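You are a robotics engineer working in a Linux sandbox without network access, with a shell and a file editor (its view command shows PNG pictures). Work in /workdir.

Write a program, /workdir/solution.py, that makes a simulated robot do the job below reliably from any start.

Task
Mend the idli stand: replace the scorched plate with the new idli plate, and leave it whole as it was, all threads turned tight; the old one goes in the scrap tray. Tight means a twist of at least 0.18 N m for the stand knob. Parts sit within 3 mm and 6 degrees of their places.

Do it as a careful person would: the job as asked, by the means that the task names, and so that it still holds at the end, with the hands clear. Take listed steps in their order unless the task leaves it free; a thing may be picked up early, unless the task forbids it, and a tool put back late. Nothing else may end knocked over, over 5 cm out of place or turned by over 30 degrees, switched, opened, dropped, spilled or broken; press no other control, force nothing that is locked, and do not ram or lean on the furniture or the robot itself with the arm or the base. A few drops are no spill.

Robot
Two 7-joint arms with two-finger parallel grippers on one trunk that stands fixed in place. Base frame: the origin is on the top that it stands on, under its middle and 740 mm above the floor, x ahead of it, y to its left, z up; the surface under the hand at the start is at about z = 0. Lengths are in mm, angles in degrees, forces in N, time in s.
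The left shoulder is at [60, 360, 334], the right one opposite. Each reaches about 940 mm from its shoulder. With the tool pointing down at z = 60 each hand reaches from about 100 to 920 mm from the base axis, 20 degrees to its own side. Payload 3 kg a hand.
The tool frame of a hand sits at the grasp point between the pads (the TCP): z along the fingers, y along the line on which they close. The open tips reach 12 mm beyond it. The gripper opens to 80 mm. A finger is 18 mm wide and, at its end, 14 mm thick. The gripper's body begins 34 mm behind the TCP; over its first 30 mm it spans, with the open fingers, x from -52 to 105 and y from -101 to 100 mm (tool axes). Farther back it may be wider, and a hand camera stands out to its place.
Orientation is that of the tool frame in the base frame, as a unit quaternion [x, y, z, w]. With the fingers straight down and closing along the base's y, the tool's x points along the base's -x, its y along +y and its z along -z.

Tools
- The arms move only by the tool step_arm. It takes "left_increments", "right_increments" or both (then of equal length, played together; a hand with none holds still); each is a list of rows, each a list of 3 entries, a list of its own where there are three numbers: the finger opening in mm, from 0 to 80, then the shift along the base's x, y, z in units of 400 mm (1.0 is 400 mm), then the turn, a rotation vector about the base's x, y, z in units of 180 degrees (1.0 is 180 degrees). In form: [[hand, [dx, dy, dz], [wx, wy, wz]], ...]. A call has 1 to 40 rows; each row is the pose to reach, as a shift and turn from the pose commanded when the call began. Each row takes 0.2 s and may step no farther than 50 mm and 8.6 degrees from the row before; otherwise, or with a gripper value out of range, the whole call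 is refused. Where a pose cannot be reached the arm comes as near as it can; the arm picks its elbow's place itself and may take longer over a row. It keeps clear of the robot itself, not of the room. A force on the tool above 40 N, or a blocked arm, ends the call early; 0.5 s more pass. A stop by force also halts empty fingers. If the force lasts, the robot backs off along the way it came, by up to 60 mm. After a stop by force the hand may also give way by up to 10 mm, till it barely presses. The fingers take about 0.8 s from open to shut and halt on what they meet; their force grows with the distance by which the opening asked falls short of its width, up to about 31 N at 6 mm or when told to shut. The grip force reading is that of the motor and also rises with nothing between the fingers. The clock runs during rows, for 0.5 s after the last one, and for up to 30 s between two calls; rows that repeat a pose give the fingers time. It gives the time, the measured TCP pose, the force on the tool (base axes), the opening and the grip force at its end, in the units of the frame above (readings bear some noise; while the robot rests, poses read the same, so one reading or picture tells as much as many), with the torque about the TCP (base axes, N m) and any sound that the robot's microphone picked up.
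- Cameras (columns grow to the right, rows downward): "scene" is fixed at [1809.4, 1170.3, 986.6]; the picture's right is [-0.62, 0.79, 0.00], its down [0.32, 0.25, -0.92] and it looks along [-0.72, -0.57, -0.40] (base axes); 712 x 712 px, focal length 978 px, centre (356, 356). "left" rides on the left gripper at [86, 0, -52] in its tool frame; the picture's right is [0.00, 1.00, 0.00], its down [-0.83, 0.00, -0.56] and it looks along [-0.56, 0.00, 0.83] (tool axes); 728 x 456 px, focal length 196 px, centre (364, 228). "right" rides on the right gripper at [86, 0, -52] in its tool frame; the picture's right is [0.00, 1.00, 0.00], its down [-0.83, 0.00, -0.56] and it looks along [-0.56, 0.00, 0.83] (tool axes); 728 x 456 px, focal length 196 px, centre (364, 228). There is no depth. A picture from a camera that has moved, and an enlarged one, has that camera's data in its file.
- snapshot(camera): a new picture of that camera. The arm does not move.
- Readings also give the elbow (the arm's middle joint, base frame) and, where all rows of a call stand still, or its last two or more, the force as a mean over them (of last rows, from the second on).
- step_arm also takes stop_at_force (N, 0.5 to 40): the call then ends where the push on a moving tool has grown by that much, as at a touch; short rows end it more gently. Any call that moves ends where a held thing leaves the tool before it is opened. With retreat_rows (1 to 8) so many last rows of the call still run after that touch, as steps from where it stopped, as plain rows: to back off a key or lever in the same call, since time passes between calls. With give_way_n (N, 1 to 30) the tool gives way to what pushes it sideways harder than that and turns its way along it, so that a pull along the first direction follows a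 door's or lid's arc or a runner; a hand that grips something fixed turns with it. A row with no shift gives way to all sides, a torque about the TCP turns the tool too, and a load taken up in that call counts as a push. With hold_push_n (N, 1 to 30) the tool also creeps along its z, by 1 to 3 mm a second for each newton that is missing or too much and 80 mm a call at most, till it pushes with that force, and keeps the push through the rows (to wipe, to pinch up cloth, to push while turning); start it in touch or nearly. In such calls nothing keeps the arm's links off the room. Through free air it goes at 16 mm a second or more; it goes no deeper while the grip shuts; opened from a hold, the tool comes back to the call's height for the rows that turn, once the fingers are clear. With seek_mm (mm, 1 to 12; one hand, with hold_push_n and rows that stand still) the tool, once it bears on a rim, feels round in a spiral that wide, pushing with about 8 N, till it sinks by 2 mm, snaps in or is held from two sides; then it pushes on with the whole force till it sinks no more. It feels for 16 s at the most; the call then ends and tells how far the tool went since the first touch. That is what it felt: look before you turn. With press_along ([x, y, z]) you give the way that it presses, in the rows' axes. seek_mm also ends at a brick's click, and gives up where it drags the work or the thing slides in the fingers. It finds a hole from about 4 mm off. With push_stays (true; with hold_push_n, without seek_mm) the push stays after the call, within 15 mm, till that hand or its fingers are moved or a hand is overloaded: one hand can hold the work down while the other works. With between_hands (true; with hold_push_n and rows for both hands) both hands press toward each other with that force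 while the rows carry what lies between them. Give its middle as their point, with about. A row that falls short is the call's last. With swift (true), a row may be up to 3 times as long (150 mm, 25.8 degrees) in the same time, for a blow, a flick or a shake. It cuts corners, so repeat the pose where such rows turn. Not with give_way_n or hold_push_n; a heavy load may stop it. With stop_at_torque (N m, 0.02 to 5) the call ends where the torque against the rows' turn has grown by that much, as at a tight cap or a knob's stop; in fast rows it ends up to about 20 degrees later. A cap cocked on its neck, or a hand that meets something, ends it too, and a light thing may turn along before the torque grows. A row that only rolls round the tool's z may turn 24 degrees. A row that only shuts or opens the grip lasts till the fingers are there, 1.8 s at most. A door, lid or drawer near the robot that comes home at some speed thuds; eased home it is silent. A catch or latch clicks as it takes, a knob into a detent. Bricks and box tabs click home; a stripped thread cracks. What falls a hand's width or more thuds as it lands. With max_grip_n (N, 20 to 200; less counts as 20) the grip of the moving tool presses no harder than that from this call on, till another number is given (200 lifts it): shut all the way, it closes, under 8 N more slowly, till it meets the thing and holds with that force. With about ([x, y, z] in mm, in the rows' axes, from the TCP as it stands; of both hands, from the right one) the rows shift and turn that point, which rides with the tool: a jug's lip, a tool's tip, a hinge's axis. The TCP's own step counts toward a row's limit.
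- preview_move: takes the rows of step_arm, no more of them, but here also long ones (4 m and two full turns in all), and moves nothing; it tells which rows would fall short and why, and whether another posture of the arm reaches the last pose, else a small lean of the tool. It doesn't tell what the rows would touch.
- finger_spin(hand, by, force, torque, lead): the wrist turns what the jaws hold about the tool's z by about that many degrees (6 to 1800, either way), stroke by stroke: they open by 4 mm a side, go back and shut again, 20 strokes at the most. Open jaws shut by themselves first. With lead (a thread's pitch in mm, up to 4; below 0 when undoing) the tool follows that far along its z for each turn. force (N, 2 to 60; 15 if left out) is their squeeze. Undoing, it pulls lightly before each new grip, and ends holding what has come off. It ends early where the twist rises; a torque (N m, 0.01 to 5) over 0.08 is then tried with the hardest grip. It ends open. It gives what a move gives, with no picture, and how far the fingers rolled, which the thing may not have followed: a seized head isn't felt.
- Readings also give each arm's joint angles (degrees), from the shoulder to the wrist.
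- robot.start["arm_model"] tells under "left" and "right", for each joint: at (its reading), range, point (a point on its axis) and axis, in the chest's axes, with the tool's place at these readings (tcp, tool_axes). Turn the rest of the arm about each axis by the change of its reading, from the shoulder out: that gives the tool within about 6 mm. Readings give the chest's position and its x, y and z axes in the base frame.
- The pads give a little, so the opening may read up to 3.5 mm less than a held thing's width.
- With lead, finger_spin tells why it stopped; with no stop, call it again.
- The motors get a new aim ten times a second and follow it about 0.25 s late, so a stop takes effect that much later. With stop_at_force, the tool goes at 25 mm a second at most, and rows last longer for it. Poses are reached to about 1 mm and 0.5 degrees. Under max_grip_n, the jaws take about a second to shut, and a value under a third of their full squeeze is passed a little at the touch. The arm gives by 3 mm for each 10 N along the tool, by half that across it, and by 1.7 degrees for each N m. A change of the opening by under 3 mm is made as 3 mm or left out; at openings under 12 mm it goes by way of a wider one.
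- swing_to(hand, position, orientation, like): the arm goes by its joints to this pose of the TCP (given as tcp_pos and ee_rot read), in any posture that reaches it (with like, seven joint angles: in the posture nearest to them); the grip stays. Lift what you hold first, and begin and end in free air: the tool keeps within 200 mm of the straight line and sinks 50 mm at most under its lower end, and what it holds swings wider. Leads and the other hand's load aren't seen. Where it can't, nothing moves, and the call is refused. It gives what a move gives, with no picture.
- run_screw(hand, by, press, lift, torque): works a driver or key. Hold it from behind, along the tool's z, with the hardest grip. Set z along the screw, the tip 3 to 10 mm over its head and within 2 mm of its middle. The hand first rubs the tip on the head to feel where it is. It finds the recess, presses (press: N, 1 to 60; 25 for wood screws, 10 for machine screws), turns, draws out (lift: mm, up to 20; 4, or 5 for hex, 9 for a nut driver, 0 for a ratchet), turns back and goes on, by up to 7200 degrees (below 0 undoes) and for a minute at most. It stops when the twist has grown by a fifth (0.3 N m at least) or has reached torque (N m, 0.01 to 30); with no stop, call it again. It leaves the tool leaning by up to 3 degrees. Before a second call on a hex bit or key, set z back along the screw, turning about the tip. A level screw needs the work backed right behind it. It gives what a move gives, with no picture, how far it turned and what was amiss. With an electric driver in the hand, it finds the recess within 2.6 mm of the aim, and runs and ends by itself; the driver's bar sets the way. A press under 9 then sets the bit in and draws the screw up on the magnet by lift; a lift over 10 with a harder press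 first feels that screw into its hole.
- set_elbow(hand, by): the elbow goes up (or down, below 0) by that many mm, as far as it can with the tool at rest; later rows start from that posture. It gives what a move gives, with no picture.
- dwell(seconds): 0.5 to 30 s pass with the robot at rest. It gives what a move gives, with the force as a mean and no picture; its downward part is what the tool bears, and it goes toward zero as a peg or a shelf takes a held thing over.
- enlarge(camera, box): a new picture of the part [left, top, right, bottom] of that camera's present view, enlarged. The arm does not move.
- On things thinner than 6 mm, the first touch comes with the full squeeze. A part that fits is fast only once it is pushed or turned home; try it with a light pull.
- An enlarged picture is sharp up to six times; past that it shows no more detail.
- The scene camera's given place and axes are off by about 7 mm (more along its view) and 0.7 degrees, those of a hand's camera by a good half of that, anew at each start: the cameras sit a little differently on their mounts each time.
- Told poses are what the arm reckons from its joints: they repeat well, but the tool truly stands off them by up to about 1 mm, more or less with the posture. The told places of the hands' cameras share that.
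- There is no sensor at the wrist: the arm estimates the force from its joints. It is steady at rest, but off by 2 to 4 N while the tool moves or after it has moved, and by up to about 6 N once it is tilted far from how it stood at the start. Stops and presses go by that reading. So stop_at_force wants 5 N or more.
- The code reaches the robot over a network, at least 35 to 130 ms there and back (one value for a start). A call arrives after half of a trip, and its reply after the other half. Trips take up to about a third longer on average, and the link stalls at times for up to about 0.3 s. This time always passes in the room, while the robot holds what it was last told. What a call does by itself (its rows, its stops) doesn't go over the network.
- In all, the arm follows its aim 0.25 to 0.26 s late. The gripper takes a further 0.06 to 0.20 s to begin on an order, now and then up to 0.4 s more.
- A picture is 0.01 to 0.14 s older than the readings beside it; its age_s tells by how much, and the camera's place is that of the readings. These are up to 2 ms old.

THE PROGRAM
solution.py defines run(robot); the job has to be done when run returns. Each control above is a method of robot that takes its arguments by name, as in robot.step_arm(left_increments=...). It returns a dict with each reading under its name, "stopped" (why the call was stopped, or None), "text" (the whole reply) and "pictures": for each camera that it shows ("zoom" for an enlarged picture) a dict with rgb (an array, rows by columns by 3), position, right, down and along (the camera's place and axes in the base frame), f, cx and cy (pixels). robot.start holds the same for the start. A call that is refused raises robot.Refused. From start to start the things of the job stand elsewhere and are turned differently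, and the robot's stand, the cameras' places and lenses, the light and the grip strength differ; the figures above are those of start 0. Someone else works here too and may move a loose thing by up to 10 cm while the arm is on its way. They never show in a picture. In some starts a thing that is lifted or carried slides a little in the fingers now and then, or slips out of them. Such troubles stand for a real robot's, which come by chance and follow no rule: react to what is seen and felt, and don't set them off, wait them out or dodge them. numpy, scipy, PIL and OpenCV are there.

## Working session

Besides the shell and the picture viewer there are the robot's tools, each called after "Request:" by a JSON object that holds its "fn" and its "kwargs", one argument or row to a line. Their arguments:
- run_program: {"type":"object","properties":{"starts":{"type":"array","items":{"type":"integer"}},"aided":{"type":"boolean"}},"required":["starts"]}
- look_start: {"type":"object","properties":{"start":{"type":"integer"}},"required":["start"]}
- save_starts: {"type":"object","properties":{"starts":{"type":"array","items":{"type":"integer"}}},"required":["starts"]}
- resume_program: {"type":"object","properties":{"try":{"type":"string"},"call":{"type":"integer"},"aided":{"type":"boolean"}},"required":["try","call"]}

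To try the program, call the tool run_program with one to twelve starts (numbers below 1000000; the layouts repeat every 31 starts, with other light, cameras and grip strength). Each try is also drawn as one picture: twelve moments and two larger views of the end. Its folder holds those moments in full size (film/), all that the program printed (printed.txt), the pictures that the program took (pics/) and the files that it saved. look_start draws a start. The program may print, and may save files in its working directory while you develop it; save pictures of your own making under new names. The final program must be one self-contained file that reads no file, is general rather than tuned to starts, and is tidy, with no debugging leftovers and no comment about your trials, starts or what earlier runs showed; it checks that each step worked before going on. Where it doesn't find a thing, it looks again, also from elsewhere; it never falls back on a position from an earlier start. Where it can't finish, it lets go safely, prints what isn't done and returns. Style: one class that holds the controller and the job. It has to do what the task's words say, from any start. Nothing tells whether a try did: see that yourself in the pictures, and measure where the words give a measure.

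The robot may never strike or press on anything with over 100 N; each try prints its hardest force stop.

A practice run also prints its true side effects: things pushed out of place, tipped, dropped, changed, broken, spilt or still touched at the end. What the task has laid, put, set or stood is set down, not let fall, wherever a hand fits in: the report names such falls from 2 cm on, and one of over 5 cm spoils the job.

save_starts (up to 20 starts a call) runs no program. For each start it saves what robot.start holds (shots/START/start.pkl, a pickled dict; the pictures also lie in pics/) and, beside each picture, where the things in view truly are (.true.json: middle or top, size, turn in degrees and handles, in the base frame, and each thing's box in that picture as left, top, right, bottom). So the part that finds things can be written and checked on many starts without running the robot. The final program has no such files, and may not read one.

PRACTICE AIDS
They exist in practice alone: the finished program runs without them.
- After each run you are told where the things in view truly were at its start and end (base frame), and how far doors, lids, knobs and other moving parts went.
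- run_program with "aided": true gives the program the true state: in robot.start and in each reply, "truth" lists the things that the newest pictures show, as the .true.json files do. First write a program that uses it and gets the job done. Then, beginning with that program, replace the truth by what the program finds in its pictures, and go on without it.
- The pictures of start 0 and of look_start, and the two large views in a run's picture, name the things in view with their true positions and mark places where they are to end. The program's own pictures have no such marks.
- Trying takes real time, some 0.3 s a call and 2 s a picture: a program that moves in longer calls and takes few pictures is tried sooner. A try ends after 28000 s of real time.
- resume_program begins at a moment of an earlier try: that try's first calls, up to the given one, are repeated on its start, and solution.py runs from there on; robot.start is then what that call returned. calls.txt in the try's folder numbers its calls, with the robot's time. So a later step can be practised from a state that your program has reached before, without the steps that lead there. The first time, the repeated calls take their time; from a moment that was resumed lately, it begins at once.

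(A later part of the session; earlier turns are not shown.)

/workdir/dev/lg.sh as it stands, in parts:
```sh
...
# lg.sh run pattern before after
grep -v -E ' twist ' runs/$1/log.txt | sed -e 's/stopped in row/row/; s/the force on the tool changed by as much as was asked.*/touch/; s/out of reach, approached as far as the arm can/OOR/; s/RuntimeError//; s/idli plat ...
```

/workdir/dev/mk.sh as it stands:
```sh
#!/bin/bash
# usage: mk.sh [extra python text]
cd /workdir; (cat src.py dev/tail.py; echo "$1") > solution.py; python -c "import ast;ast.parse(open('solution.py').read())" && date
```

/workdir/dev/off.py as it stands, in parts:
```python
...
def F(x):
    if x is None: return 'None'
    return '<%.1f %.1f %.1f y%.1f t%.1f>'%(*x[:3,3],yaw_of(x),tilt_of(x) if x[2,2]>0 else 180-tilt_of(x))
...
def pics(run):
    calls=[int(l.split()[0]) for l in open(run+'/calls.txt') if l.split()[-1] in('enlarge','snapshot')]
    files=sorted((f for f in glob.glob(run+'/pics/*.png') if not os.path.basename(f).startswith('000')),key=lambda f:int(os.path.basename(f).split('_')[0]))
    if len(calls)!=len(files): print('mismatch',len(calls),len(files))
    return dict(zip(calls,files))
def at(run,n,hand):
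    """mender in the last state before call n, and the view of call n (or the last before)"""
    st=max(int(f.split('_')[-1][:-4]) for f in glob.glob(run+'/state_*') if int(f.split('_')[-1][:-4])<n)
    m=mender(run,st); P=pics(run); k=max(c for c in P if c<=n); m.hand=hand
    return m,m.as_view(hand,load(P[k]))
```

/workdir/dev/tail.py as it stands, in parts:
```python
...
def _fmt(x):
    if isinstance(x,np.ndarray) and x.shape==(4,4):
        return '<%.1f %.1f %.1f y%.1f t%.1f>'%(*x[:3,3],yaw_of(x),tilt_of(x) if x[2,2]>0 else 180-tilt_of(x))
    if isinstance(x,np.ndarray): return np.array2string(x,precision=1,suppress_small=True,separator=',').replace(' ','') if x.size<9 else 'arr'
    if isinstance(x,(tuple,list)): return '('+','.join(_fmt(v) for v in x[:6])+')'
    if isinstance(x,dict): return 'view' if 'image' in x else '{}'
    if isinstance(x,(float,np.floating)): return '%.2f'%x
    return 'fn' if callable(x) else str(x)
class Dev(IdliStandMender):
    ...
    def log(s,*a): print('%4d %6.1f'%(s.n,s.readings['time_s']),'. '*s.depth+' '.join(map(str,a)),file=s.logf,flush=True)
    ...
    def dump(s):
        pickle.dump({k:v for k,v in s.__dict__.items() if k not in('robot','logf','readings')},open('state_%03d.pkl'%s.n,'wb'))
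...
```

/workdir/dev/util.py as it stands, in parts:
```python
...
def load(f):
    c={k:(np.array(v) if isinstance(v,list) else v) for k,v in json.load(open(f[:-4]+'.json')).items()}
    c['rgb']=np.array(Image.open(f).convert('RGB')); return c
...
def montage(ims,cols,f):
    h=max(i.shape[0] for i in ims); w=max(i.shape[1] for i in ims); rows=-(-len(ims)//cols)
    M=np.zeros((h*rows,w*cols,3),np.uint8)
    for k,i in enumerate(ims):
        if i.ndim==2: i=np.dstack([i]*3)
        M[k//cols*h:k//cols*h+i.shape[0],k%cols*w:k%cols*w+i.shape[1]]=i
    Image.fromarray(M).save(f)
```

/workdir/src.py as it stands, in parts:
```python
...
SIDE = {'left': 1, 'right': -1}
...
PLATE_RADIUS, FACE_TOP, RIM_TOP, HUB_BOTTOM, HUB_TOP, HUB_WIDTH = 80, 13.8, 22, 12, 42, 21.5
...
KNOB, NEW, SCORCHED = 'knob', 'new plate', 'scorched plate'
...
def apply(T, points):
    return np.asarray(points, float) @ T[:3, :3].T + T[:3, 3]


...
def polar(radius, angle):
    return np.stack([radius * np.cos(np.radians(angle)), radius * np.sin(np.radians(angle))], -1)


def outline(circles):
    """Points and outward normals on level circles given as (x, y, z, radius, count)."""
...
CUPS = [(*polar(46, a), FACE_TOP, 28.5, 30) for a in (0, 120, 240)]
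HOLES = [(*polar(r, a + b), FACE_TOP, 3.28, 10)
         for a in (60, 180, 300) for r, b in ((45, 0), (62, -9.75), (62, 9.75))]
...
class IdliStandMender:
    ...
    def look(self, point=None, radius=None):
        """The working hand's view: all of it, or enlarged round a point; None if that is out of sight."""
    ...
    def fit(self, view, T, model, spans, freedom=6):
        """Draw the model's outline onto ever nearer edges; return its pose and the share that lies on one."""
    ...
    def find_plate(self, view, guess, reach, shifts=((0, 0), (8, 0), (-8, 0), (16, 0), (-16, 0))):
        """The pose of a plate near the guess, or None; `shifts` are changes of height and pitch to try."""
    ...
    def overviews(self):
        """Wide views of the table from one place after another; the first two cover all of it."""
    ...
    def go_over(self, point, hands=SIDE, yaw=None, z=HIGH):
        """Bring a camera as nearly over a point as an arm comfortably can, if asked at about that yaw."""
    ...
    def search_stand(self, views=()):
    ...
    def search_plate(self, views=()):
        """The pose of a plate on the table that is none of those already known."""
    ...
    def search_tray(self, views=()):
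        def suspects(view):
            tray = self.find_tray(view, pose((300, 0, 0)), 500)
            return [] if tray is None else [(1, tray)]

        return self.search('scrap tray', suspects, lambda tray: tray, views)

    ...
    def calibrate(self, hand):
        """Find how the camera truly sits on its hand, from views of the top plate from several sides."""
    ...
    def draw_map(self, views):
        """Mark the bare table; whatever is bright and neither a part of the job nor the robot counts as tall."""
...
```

View /tmp/m1.png

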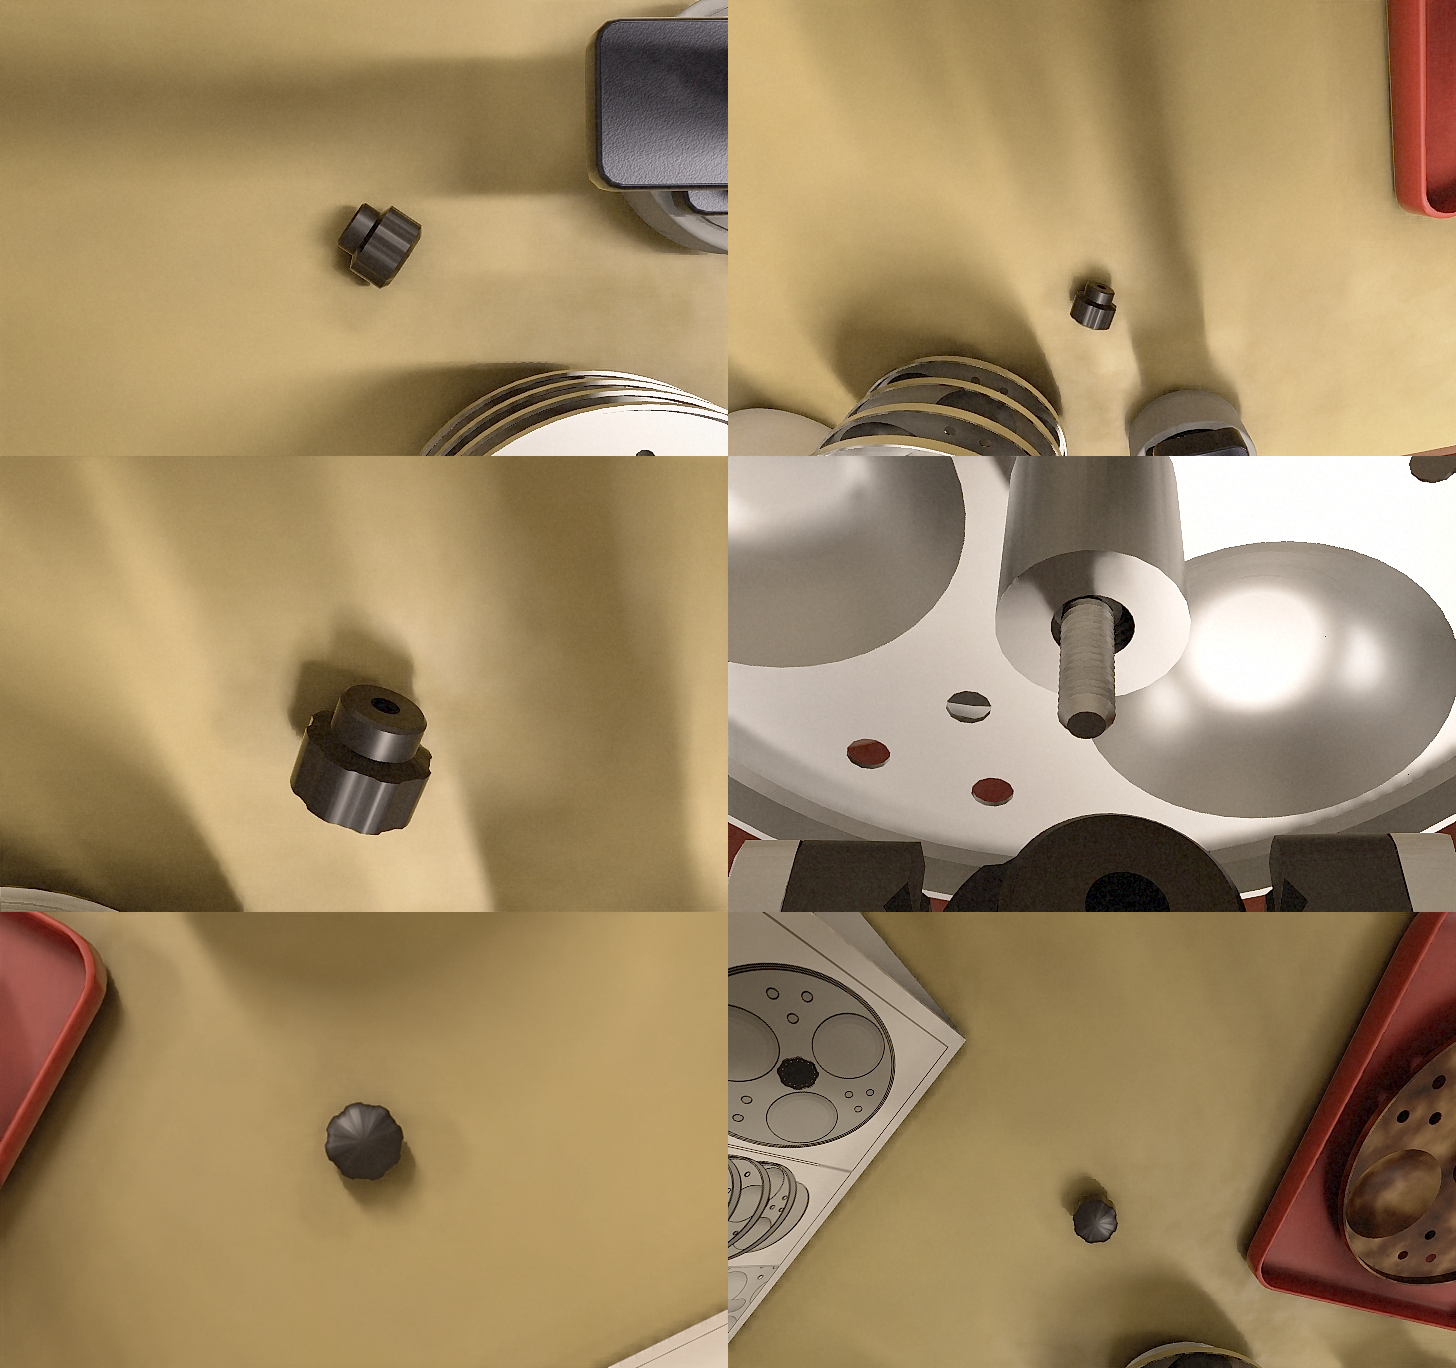

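```bash
cd /workdir; for s in 1 2 6 7 15 17 18 26; do echo -n "$s: "; awk '/see_held/{t=$2} /see_knob_height/{t=$2} / thread /{printf "%.0f ", $2-t}' runs/024_start$s/log.txt; echo -n " | "; grep -E 'TRUTH' runs/024_start$s/log.txt | sed -E 's/.*stand foot \[([-0-9]+), ([-0-9]+), [0-9]+\] y([-0-9]+).*/\1,\2,\3/' | grep -v TRUTH | uniq | tr '\n' ' '; echo; done; for s in 17 18; do awk '/> tighten/{f=1} f&&/see_stand/{p=$0; sub(/.*</,"",p); sub(/ t[0-9.]+>.*/,"",p)} f&&/ twist /{q=$0; sub(/.*-> /,"",q); print p, q}' runs/024_start$s/log.txt | cut -c1-90; done
```

```text
1: 10 10 10 10 10  | 258,187,-145 259,188,-141 260,189,-141 259,189,-141 259,188,-141 260,190,-131 263,191,-137 
2: 9 5 6 5 10  | 322,-223,70 322,-224,75 322,-224,76 322,-224,75 321,-224,75 321,-225,75 321,-226,75 321,-226,76 320,-228,49 
6: 9 8 9 9 10  | 157,178,-132 158,179,-128 159,179,-128 160,179,-128 159,179,-128 159,178,-128 158,178,-128 158,180,-116 159,182,-129 
7: 9 7 9 9 10  | 214,120,-112 216,122,-105 217,122,-105 217,121,-105 218,121,-105 220,120,-102 221,121,-122 
15: 9 10 9 9 10  | 333,160,-129 333,161,-125 332,161,-125 332,163,-125 333,163,-125 335,164,-124 337,163,-149 
17: 9 10 9 9 57  | 387,274,-87 393,285,-76 392,286,-75 391,287,-75 390,287,-75 392,289,-68 401,289,-120 
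18: 9 9 9 9 29  | 226,-209,76 226,-209,78 225,-209,78 225,-210,78 226,-211,84 224,-223,55 
26: 9 9 9 9 7  | 158,164,-143 159,165,-136 159,164,-136 160,165,-136 160,164,-136 161,165,-135 163,167,-142 
395.4 291.0 106.9 y11.4 (1.50,-0.14) <394.6 290.7 172.2 y-45.2 t0.1> 29.4 30.2
394.6 291.7 106.7 y10.2 (1.12,-0.08) <393.3 292.3 172.2 y-45.0 t0.4> 29.8 29.7
395.2 292.3 106.8 y8.5 (1.72,-0.06) <392.7 293.8 171.8 y-45.1 t0.5> 30.0 29.7
396.3 292.4 107.2 y6.1 (2.40,-0.05) <393.5 293.9 172.0 y-45.4 t0.4> 29.6 29.7
395.5 291.1 106.8 y5.8 (0.32,-0.15) <394.0 292.1 171.1 y-45.6 t0.3> 29.1 30.3
394.5 292.2 106.7 y4.8 (1.02,-0.01) <392.6 293.7 170.6 y-45.4 t0.3> 28.7 30.0
396.9 292.5 107.7 y1.6 (3.12,-0.10) <394.0 293.7 171.1 y-45.0 t1.0> 29.3 29.7
395.4 291.4 107.1 y-0.3 (1.99,-0.04) <393.2 293.9 169.3 y-45.4 t0.5> 29.6 30.4
394.7 292.0 107.1 y-1.6 (1.28,-0.13) <393.3 293.7 170.2 y-44.9 t0.8> 30.0 29.9
394.1 292.6 106.9 y116.9 (1.45,-0.10) <392.4 294.3 169.0 y-45.0 t0.6> 29.8 30.4
397.5 290.9 107.0 y112.3 (4.65,-0.10) <394.6 294.0 168.3 y-45.2 t0.5> 29.3 30.2
394.4 290.5 106.8 y110.8 (1.49,-0.19) <394.2 291.5 168.9 y-45.0 t0.5> 28.5 30.0
393.8 291.1 106.7 y109.9 (0.84,0.06) <393.7 291.7 167.2 y-45.3 t0.1> 29.3 30.1
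394.4 292.0 106.7 y109.0 (0.97,-0.08) <393.4 293.7 167.0 y-45.4 t0.4> 29.8 30.0
393.2 294.8 106.9 y107.6 (1.35,0.00) <392.5 291.1 166.7 y64.6 t0.4> 30.0 30.1
393.6 294.8 107.2 y107.5 (0.15,-0.12) <392.4 291.6 166.8 y54.7 t0.4> 30.0 30.1
393.6 294.9 106.9 y107.4 (0.04,-0.10) <391.9 292.0 166.6 y44.7 t0.5> 30.0 29.9
393.9 294.9 106.8 y107.4 (0.06,-0.07) <391.7 292.4 166.6 y34.9 t0.5> 30.0 29.5
394.6 294.6 107.0 y107.0 (0.38,0.03) <391.7 292.6 166.8 y24.7 t0.7> 30.0 30.0
394.4 294.7 106.8 y106.6 (0.39,0.10) <391.7 293.7 166.7 y14.7 t0.7> 30.0 30.0
397.1 293.5 107.2 y103.8 (2.77,0.00) <393.9 293.2 166.4 y4.9 t0.8> 30.0 29.9
397.8 292.0 106.6 y102.4 (1.40,0.10) <394.9 292.3 166.5 y-5.4 t1.1> 30.0 30.1
398.0 290.9 106.8 y101.2 (1.27,0.07) <395.0 291.8 166.4 y-15.2 t1.1> 30.0 29.6
398.2 290.7 106.7 y101.1 (0.11,0.12) <394.0 292.8 166.3 y-25.0 t0.9> 29.6 29.9
399.6 289.3 106.7 y99.2 (1.86,0.04) <394.6 293.2 166.4 y-35.1 t1.3> 28.7 30.3
399.5 286.9 106.5 y96.0 (3.23,0.19) <394.6 292.3 166.3 y-45.0 t1.2> 28.7 30.1
399.6 286.4 106.7 y95.5 (0.48,0.21) <394.9 292.0 166.3 y-46.8 t1.4> 28.7 30.1
399.3 286.4 106.6 y95.4 (0.09,0.27) <395.1 292.2 166.3 y-48.8 t1.3> 28.7 30.6
399.8 289.3 106.8 y86.9 (8.49,0.16) <400.6 287.0 166.5 y95.2 t0.3> 29.4 30.0
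399.7 289.8 106.7 y86.5 (0.39,0.16) <400.5 287.7 166.4 y93.0 t0.5> 29.4 29.3
399.8 290.0 106.8 y86.3 (0.16,0.08) <400.4 288.0 166.3 y91.1 t0.5> 29.3 29.4
400.2 290.2 106.8 y85.4 (0.96,0.23) <400.5 288.6 165.2 y81.2 t0.7> 28.5 30.1
400.3 290.2 106.8 y85.3 (0.10,0.36) <400.5 288.5 165.1 y71.4 t0.8> 28.7 30.2
401.5 290.7 106.7 y80.8 (4.53,0.27) <401.1 288.9 165.0 y61.5 t0.8> 28.7 30.0
401.4 291.1 106.6 y80.2 (0.60,0.38) <401.0 289.2 164.8 y59.3 t1.1> 28.7 30.1
401.4 291.1 106.9 y78.8 (1.36,0.44) <400.9 289.4 164.8 y57.6 t1.1> 28.7 29.8
225.0 -213.8 108.3 y53.9 (0.10,0.21) <223.9 -212.7 172.4 y179.5 t0.3> 29.0 34.7
226.1 -214.2 108.2 y52.7 (1.19,0.11) <224.5 -213.2 172.4 y179.9 t0.5> 29.7 35.6
226.0 -216.3 108.2 y50.9 (1.85,0.07) <226.9 -215.0 171.0 y179.5 t0.3> 30.1 34.5
227.3 -216.1 108.2 y49.7 (1.15,0.06) <229.0 -215.0 170.8 y179.8 t0.4> 29.7 34.8
227.4 -218.4 108.3 y48.3 (1.44,0.02) <227.4 -216.9 171.1 y179.5 t0.2> 29.4 34.8
227.2 -217.9 108.4 y48.1 (0.20,0.10) <227.3 -216.8 170.3 y179.5 t0.4> 28.7 34.9
227.2 -217.7 108.3 y48.0 (0.02,0.09) <226.3 -216.6 170.4 y179.5 t0.4> 29.0 34.7
227.0 -217.9 108.3 y48.0 (0.04,-0.01) <226.7 -216.4 170.4 y179.5 t0.3> 29.7 35.3
227.7 -218.7 108.3 y46.9 (1.13,0.08) <227.5 -217.5 169.5 y179.5 t0.5> 30.1 34.9
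228.2 -218.3 108.4 y46.1 (0.73,0.11) <228.7 -217.2 168.9 y179.5 t0.3> 29.7 35.5
229.4 -219.2 108.2 y43.9 (2.30,0.09) <231.1 -217.6 168.1 y-179.9 t0.3> 29.4 35.3
228.3 -221.3 109.3 y41.1 (2.79,0.05) <230.5 -219.6 168.6 y179.8 t0.6> 28.7 35.1
227.9 -222.7 108.3 y40.0 (1.02,0.17) <227.2 -221.3 167.3 y179.5 t0.1> 29.0 34.8
229.0 -223.3 108.2 y38.8 (1.23,0.01) <229.2 -222.0 167.2 y179.8 t0.4> 29.7 34.7
229.0 -223.0 108.0 y38.6 (0.24,0.03) <228.5 -221.1 167.0 y-60.5 t0.5> 29.7 34.9
229.0 -223.2 108.1 y38.7 (0.11,0.04) <228.8 -221.2 167.0 y-70.3 t0.5> 29.7 34.9
229.1 -223.1 108.0 y38.6 (0.09,-0.04) <229.0 -221.3 167.0 y-80.5 t0.5> 29.7 35.0
229.1 -223.5 108.0 y38.5 (0.08,-0.03) <229.3 -221.5 167.0 y-90.4 t0.5> 29.7 35.0
229.3 -223.6 108.0 y38.4 (0.11,0.07) <229.4 -221.5 166.8 y-100.4 t0.5> 29.7 34.4
229.1 -223.8 108.0 y38.3 (0.13,0.19) <229.6 -221.7 166.8 y-110.3 t0.5> 29.7 34.9
229.0 -224.4 108.0 y37.8 (0.44,0.28) <229.9 -222.4 166.6 y-120.3 t0.6> 29.7 34.8
228.6 -225.3 107.9 y36.6 (1.23,0.10) <229.7 -223.2 166.8 y-130.2 t0.7> 29.7 35.5
228.4 -225.2 108.0 y36.4 (0.26,0.35) <229.6 -223.4 166.7 y-139.9 t0.7> 29.7 35.4
227.6 -225.9 108.1 y35.2 (1.14,0.30) <230.3 -223.2 166.6 y-150.3 t1.0> 29.0 35.6
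224.6 -226.6 108.2 y32.1 (3.15,0.27) <229.1 -223.9 166.6 y-160.1 t0.9> 28.3 35.3
224.6 -226.5 108.1 y32.0 (0.08,0.47) <229.2 -224.0 166.6 y-161.9 t1.1> 28.3 35.2
223.7 -226.2 108.1 y31.0 (1.01,0.41) <228.2 -223.9 166.6 y-163.9 t1.1> 28.3 35.1
223.2 -225.2 108.2 y28.3 (2.65,0.43) <227.8 -223.9 166.6 y-173.9 t1.1> 28.3 34.7
222.8 -224.6 108.1 y23.9 (4.48,0.62) <228.0 -223.8 166.5 y176.3 t1.3> 28.7 35.1
223.0 -224.6 108.3 y23.7 (0.12,0.63) <228.0 -223.9 166.5 y174.3 t1.3> 28.7 35.2
222.8 -224.2 108.3 y23.1 (0.61,0.59) <227.8 -223.8 166.5 y172.5 t1.3> 28.7 35.1
```

```bash
cd /workdir; for s in 6 26 18 2 7 17 15 1; do echo -n "$s: "; awk '/> loosen/{f=1} /> take_knob/{f=0} f&&/see_stand/{p=$0; sub(/.*</,"",p); sub(/ t[0-9.]+>.*/,"",p); split(p,a," "); printf "%s ", a[4]}' runs/024_start$s/log.txt | tr -d y; echo; grep TRUTH runs/024_start$s/log.txt | sed -n '1,2p' | sed -E 's/\[[^]]*\]//g; s/idli plate/p/g' | cut -c12-200;  grep -B1 '> tighten' runs/024_start$s/log.txt | head -1| sed -E 's/\[[^]]*\]//g; s/idli plate/p/g' | cut -c12-200; done
```

```text
6: 78.4 79.2 79.4 79.6 79.8 80.1 80.0 80.2 80.3 80.5 80.6 81.3 82.0 82.4 82.1 82.2 82.3 82.4 
 TRUTH stand foot  y-132 t0 | p  y-88 t0 | p  y-72 t0 | p  y-131 t0 | p  y-71 t0 | stand knob  y-132 t0 | ched plate  y-132 t0
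 TRUTH stand foot  y-128 t0 | p  y-88 t0 | p  y-68 t0 | p  y-128 t0 | p  y-68 t0 | stand knob  y-44 t0 | ched plate  y-128 t0
 TRUTH stand foot  y-116 t0 | p  y-116 t0 | p  y-56 t0 | p  y-116 t0 | p  y-56 t0 | stand knob  y99 t0 | ched plate  y-127 t0
26: 67.2 69.1 69.2 70.8 70.4 70.5 72.0 72.2 72.5 72.5 72.7 73.4 73.4 73.6 73.7 73.9 74.0 74.0 
 TRUTH stand foot  y-143 t0 | p  y-107 t0 | p  y-83 t0 | p  y-143 t0 | p  y-83 t0 | stand knob  y-143 t0 | ched plate  y-143 t0
 TRUTH stand foot  y-136 t0 | p  y-107 t0 | p  y-76 t0 | p  y-136 t0 | p  y-76 t0 | stand knob  y-58 t0 | ched plate  y-136 t0
 TRUTH stand foot  y-135 t0 | p  y-135 t0 | p  y-75 t0 | p  y-135 t0 | p  y-75 t0 | stand knob  y42 t0 | ched plate  y-136 t0
18: 45.9 46.1 46.7 46.7 46.7 46.8 46.9 47.1 47.1 47.2 47.2 47.3 48.3 48.3 48.8 48.8 48.5 48.4 
 TRUTH stand foot  y76 t0 | p  y71 t0 | p  y136 t0 | p  y76 t0 | p  y136 t0 | stand knob  y76 t0 | ched plate  y76 t0
 TRUTH stand foot  y78 t0 | p  y71 t0 | p  y138 t0 | p  y78 t0 | p  y138 t0 | stand knob  y162 t0 | ched plate  y78 t0
 TRUTH stand foot  y84 t0 | p  y84 t0 | p  y144 t0 | p  y84 t0 | p  y144 t0 | stand knob  y-179 t0 | ched plate  y79 t0
2: 39.8 40.1 40.1 40.1 39.9 40.2 40.5 40.7 40.9 40.9 41.0 40.7 40.5 41.1 41.0 40.7 40.8 41.1 
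 TRUTH stand foot  y70 t0 | p  y115 t5 | p  y130 t1 | p  y70 t1 | p  y130 t1 | stand knob  y70 t0 | ched plate  y69 t1
 TRUTH stand foot  y75 t0 | p  y113 t5 | p  y131 t1 | p  y71 t1 | p  y131 t1 | stand knob  y164 t0 | ched plate  y71 t1
 TRUTH stand foot  y76 t0 | p  y71 t0 | p  y131 t0 | p  y71 t0 | p  y131 t0 | stand knob  y-172 t0 | ched plate  y74 t0
7: 97.5 97.9 97.9 99.0 98.2 98.0 97.7 97.5 97.1 96.6 96.5 96.4 96.4 96.2 96.4 97.5 97.5 97.6 
 TRUTH stand foot  y-112 t0 | p  y-68 t4 | p  y-52 t0 | p  y-112 t0 | p  y-52 t0 | stand knob  y-112 t0 | ched plate  y-113 t0
 TRUTH stand foot  y-105 t0 | p  y-64 t0 | p  y-52 t0 | p  y-112 t0 | p  y-52 t0 | stand knob  y-21 t0 | ched plate  y-113 t0
 TRUTH stand foot  y-102 t0 | p  y-110 t0 | p  y-50 t0 | p  y130 t0 | p  y-50 t0 | stand knob  y4 t0 | ched plate  y-107 t0
17: 117.5 116.7 116.8 -1.8 1.5 5.7 6.2 7.6 7.3 7.2 7.4 7.2 7.1 7.0 6.8 6.3 6.3 6.3 
 TRUTH stand foot  y-87 t1 | p  y-110 t3 | p  y-48 t2 | p  y-93 t2 | p  y-33 t2 | stand knob  y-84 t1 | ched plate  y-87 t2
 TRUTH stand foot  y-76 t0 | p  y-104 t1 | p  y-39 t2 | p  y-84 t2 | p  y-24 t2 | stand knob  y3 t0 | ched plate  y-79 t4
 TRUTH stand foot  y-68 t0 | p  y-79 t0 | p  y-17 t0 | p  y-77 t0 | p  y-17 t0 | stand knob  y24 t0 | ched plate  y-79 t0
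15: 80.8 80.8 80.9 81.4 82.1 84.4 84.9 85.1 85.3 85.5 85.6 85.8 86.1 86.2 87.2 87.3 87.4 87.5 
 TRUTH stand foot  y-129 t0 | p  y-88 t7 | p  y-69 t1 | p  y-129 t1 | p  y-69 t1 | stand knob  y-129 t0 | ched plate  y-133 t1
 TRUTH stand foot  y-125 t0 | p  y-97 t2 | p  y-62 t0 | p  y-122 t0 | p  y-62 t0 | stand knob  y-39 t0 | ched plate  y-127 t0
 TRUTH stand foot  y-124 t0 | p  y-121 t0 | p  y-61 t0 | p  y-121 t0 | p  y-62 t0 | stand knob  y-11 t0 | ched plate  y-135 t0
1: 76.8 77.4 77.4 77.8 77.8 78.1 78.1 78.3 78.8 78.9 78.9 79.0 79.7 79.4 79.1 79.2 79.2 79.2 
 TRUTH stand foot  y-145 t0 | p  y-153 t0 | p  y-75 t0 | p  y-134 t0 | p  y-73 t0 | stand knob  y-125 t0 | ched plate  y-127 t0
 TRUTH stand foot  y-141 t0 | p  y-152 t0 | p  y-72 t0 | p  y-131 t0 | p  y-71 t0 | stand knob  y-36 t0 | ched plate  y-125 t0
 TRUTH stand foot  y-131 t0 | p  y-121 t0 | p  y-61 t0 | p  y-121 t0 | p  y-61 t0 | stand knob  y-18 t0 | ched plate  y-122 t0
```

```bash
cd /workdir; cat > dev/h2.py <<'E'
def HOOK(d):
    views=list(itertools.islice(d.overviews(),2))
    d.search_stand(views)
    for hand in sorted(SIDE,key=lambda hand: hand!=d.hand): d.calibrate(hand)
    d.tray=d.search_tray(views)
    d.lying[NEW]=d.search_plate(views)
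    d.log(_fmt(d.lying[NEW]))
    d.draw_map(views)
    d.dump()
    for yaw,z in ((0,300),(90,220),(-90,380)):
        d.go_over(d.lying[NEW][:2,3]+polar(60,yaw),SIDE,yaw,z); d.look(apply(d.lying[NEW],(0,0,FACE_TOP)),110); d.log(d.hand)
    d.dump()
E
dev/mk.sh "$(cat dev/h2.py)"
```

```text
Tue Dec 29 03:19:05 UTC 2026
```

Request:
{"fn": "run_program", "kwargs": {
  "starts": [13],
  "aided": true
}}

```text
start 13: the program ran to its end; ended at 119 s after 81 calls; force stops 0; side effects: none; picture: runs/025_start13/film.png
truly, at the start (base frame, mm): idli stand foot middle [321.0, 104.0, 82.0], turned -65.0 degrees; idli plate middle [345.0, 268.0, 21.0], turned 29.0 degrees; idli plate middle [321.0, 103.0, 69.0], turned 18.0 degrees; idli plate middle [322.0, 104.0, 99.0], turned -31.0 degrees; idli plate middle [321.0, 103.0, 129.0], turned 29.0 degrees; stand knob middle [321.0, 104.0, 163.0], turned -64.0 degrees; scorched plate middle [322.0, 103.0, 39.0], turned -32.0 degrees; scrap top [301.0, -154.0, 4.0], turned -102.0 degrees; idli stand leaflet middle [659.0, 3.0, 133.0], turned -98.0 degrees; scrap tray middle [301.0, -154.0, 14.0], turned -102.0 degrees
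truly, at the end (base frame, mm): idli stand foot middle [321.0, 104.0, 82.0], turned -65.0 degrees; idli plate middle [345.0, 268.0, 21.0], turned 29.0 degrees; idli plate middle [321.0, 103.0, 69.0], turned 18.0 degrees; idli plate middle [322.0, 104.0, 99.0], turned -31.0 degrees; idli plate middle [321.0, 103.0, 129.0], turned 29.0 degrees; stand knob middle [321.0, 104.0, 163.0], turned -64.0 degrees; scorched plate middle [322.0, 103.0, 39.0], turned -32.0 degrees; scrap top [301.0, -154.0, 4.0], turned -102.0 degrees
```

```bash
cd /workdir; tail -8 runs/025_start13/log.txt | cut -c1-250; cat > /tmp/k.py <<'E'
import sys; sys.path.insert(0,'/workdir/dev')
from off import *
P=pics('/workdir/runs/025_start13')
ims=[load(P[c])['rgb'] for c in sorted(P)[-4:]]; print(sorted(P)[-4:])
montage(ims,2,'/tmp/m1.png')
E
python /tmp/k.py; ls runs/025_start13
```

```text
  60   91.5 calibrate l left -> None [0.73 0.37 7.84] [0.09 0.07 0.04] <321.6 104.1 107.9 y59.1 t0.2>
  60   91.5 search_tray l -> <301.8 -157.0 4.0 y-0.0 t0.0>
  60   91.5 > search_plate (view,view)
  66   98.3 TRUTH stand foot [321, 104, 82] y-65 t0 | idli plate [345, 268, 21] y29 t180 | idli plate [321, 103, 69] y18 t0 | idli plate [322, 104, 99] y-31 t0 | idli plate [321, 103, 129] y29 t0 | stand knob [321, 104, 163] y-64 t0 | ched plate [322
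  66   98.3 <345.1 268.5 16.5 y-0.7 t1.5>
  70  104.7 left
  76  111.6 left
  81  118.5 left
[66, 70, 76, 81]
calls.txt
film
film.png
log.txt
pics
printed.txt
solution.py
start.pkl
state_013.pkl
state_060.pkl
state_066.pkl
state_081.pkl
```

View /tmp/m1.png

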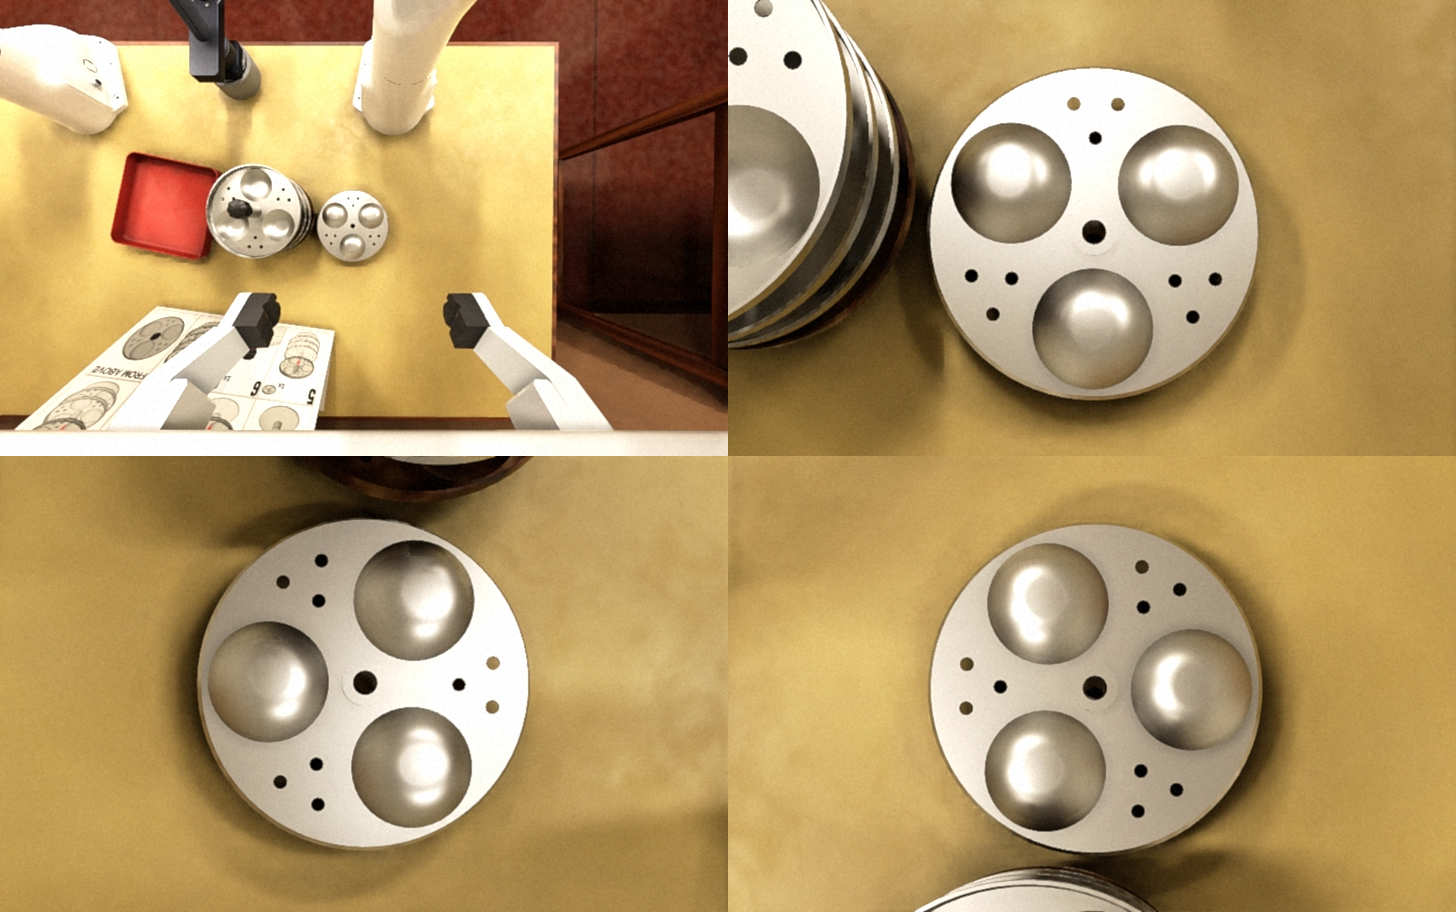

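```bash
cd /workdir; cat > /tmp/k.py <<'E'
import sys; sys.path.insert(0,'/workdir/dev')
from off import *
run='/workdir/runs/025_start13'
V=[at(run,n,'left') for n in (65,70,76,81)]
for m,v in V[1:]:
    T=m.find_plate(v,m.lying[NEW],20); T,_=m.fit(v,T,outline(HOLES),(1,.7,.5)); 
    print(F(T))
    for name,rs,mk in (('dome',np.arange(27.5,31.1,.5),lambda r:[(*c[:3],r,30) for c in CUPS]),('edge',np.arange(76,81.1,.5),lambda r:[(0,0,FACE_TOP,r,48)]),('bore',np.arange(3.5,6.1,.5),lambda r:[(0,0,FACE_TOP,r,16)])):
        print(name,' '.join('%.1f:%.2f'%(r,m.fit(v,T,outline(mk(r)),(.5,),2)[1]) for r in rs))
E
python /tmp/k.py
```

```text
<345.0 268.6 16.0 y-0.9 t1.9>
dome 27.5:0.32 28.0:0.53 28.5:0.71 29.0:0.58 29.5:0.34 30.0:0.11 30.5:0.00 31.0:0.00
edge 76.0:0.00 76.5:0.00 77.0:0.21 77.5:0.35 78.0:0.81 78.5:0.71 79.0:0.48 79.5:0.60 80.0:0.71 80.5:0.40 81.0:0.21
bore 3.5:0.00 4.0:0.00 4.5:0.00 5.0:0.00 5.5:1.00 6.0:0.00
<345.2 268.2 15.0 y-1.1 t1.8>
dome 27.5:0.26 28.0:0.47 28.5:0.69 29.0:0.66 29.5:0.40 30.0:0.19 30.5:0.10 31.0:0.00
edge 76.0:0.00 76.5:0.00 77.0:0.19 77.5:0.27 78.0:0.65 78.5:0.67 79.0:0.38 79.5:0.69 80.0:0.50 80.5:0.40 81.0:0.33
bore 3.5:0.00 4.0:0.00 4.5:0.00 5.0:0.00 5.5:1.00 6.0:0.00
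<346.3 267.1 18.5 y-0.9 t5.2>
dome 27.5:0.32 28.0:0.34 28.5:0.47 29.0:0.42 29.5:0.34 30.0:0.23 30.5:0.11 31.0:0.14
edge 76.0:0.00 76.5:0.00 77.0:0.25 77.5:0.40 78.0:0.56 78.5:0.67 79.0:0.56 79.5:0.58 80.0:0.50 80.5:0.42 81.0:0.35
bore 3.5:0.00 4.0:0.00 4.5:0.00 5.0:0.50 5.5:0.88 6.0:0.00
```

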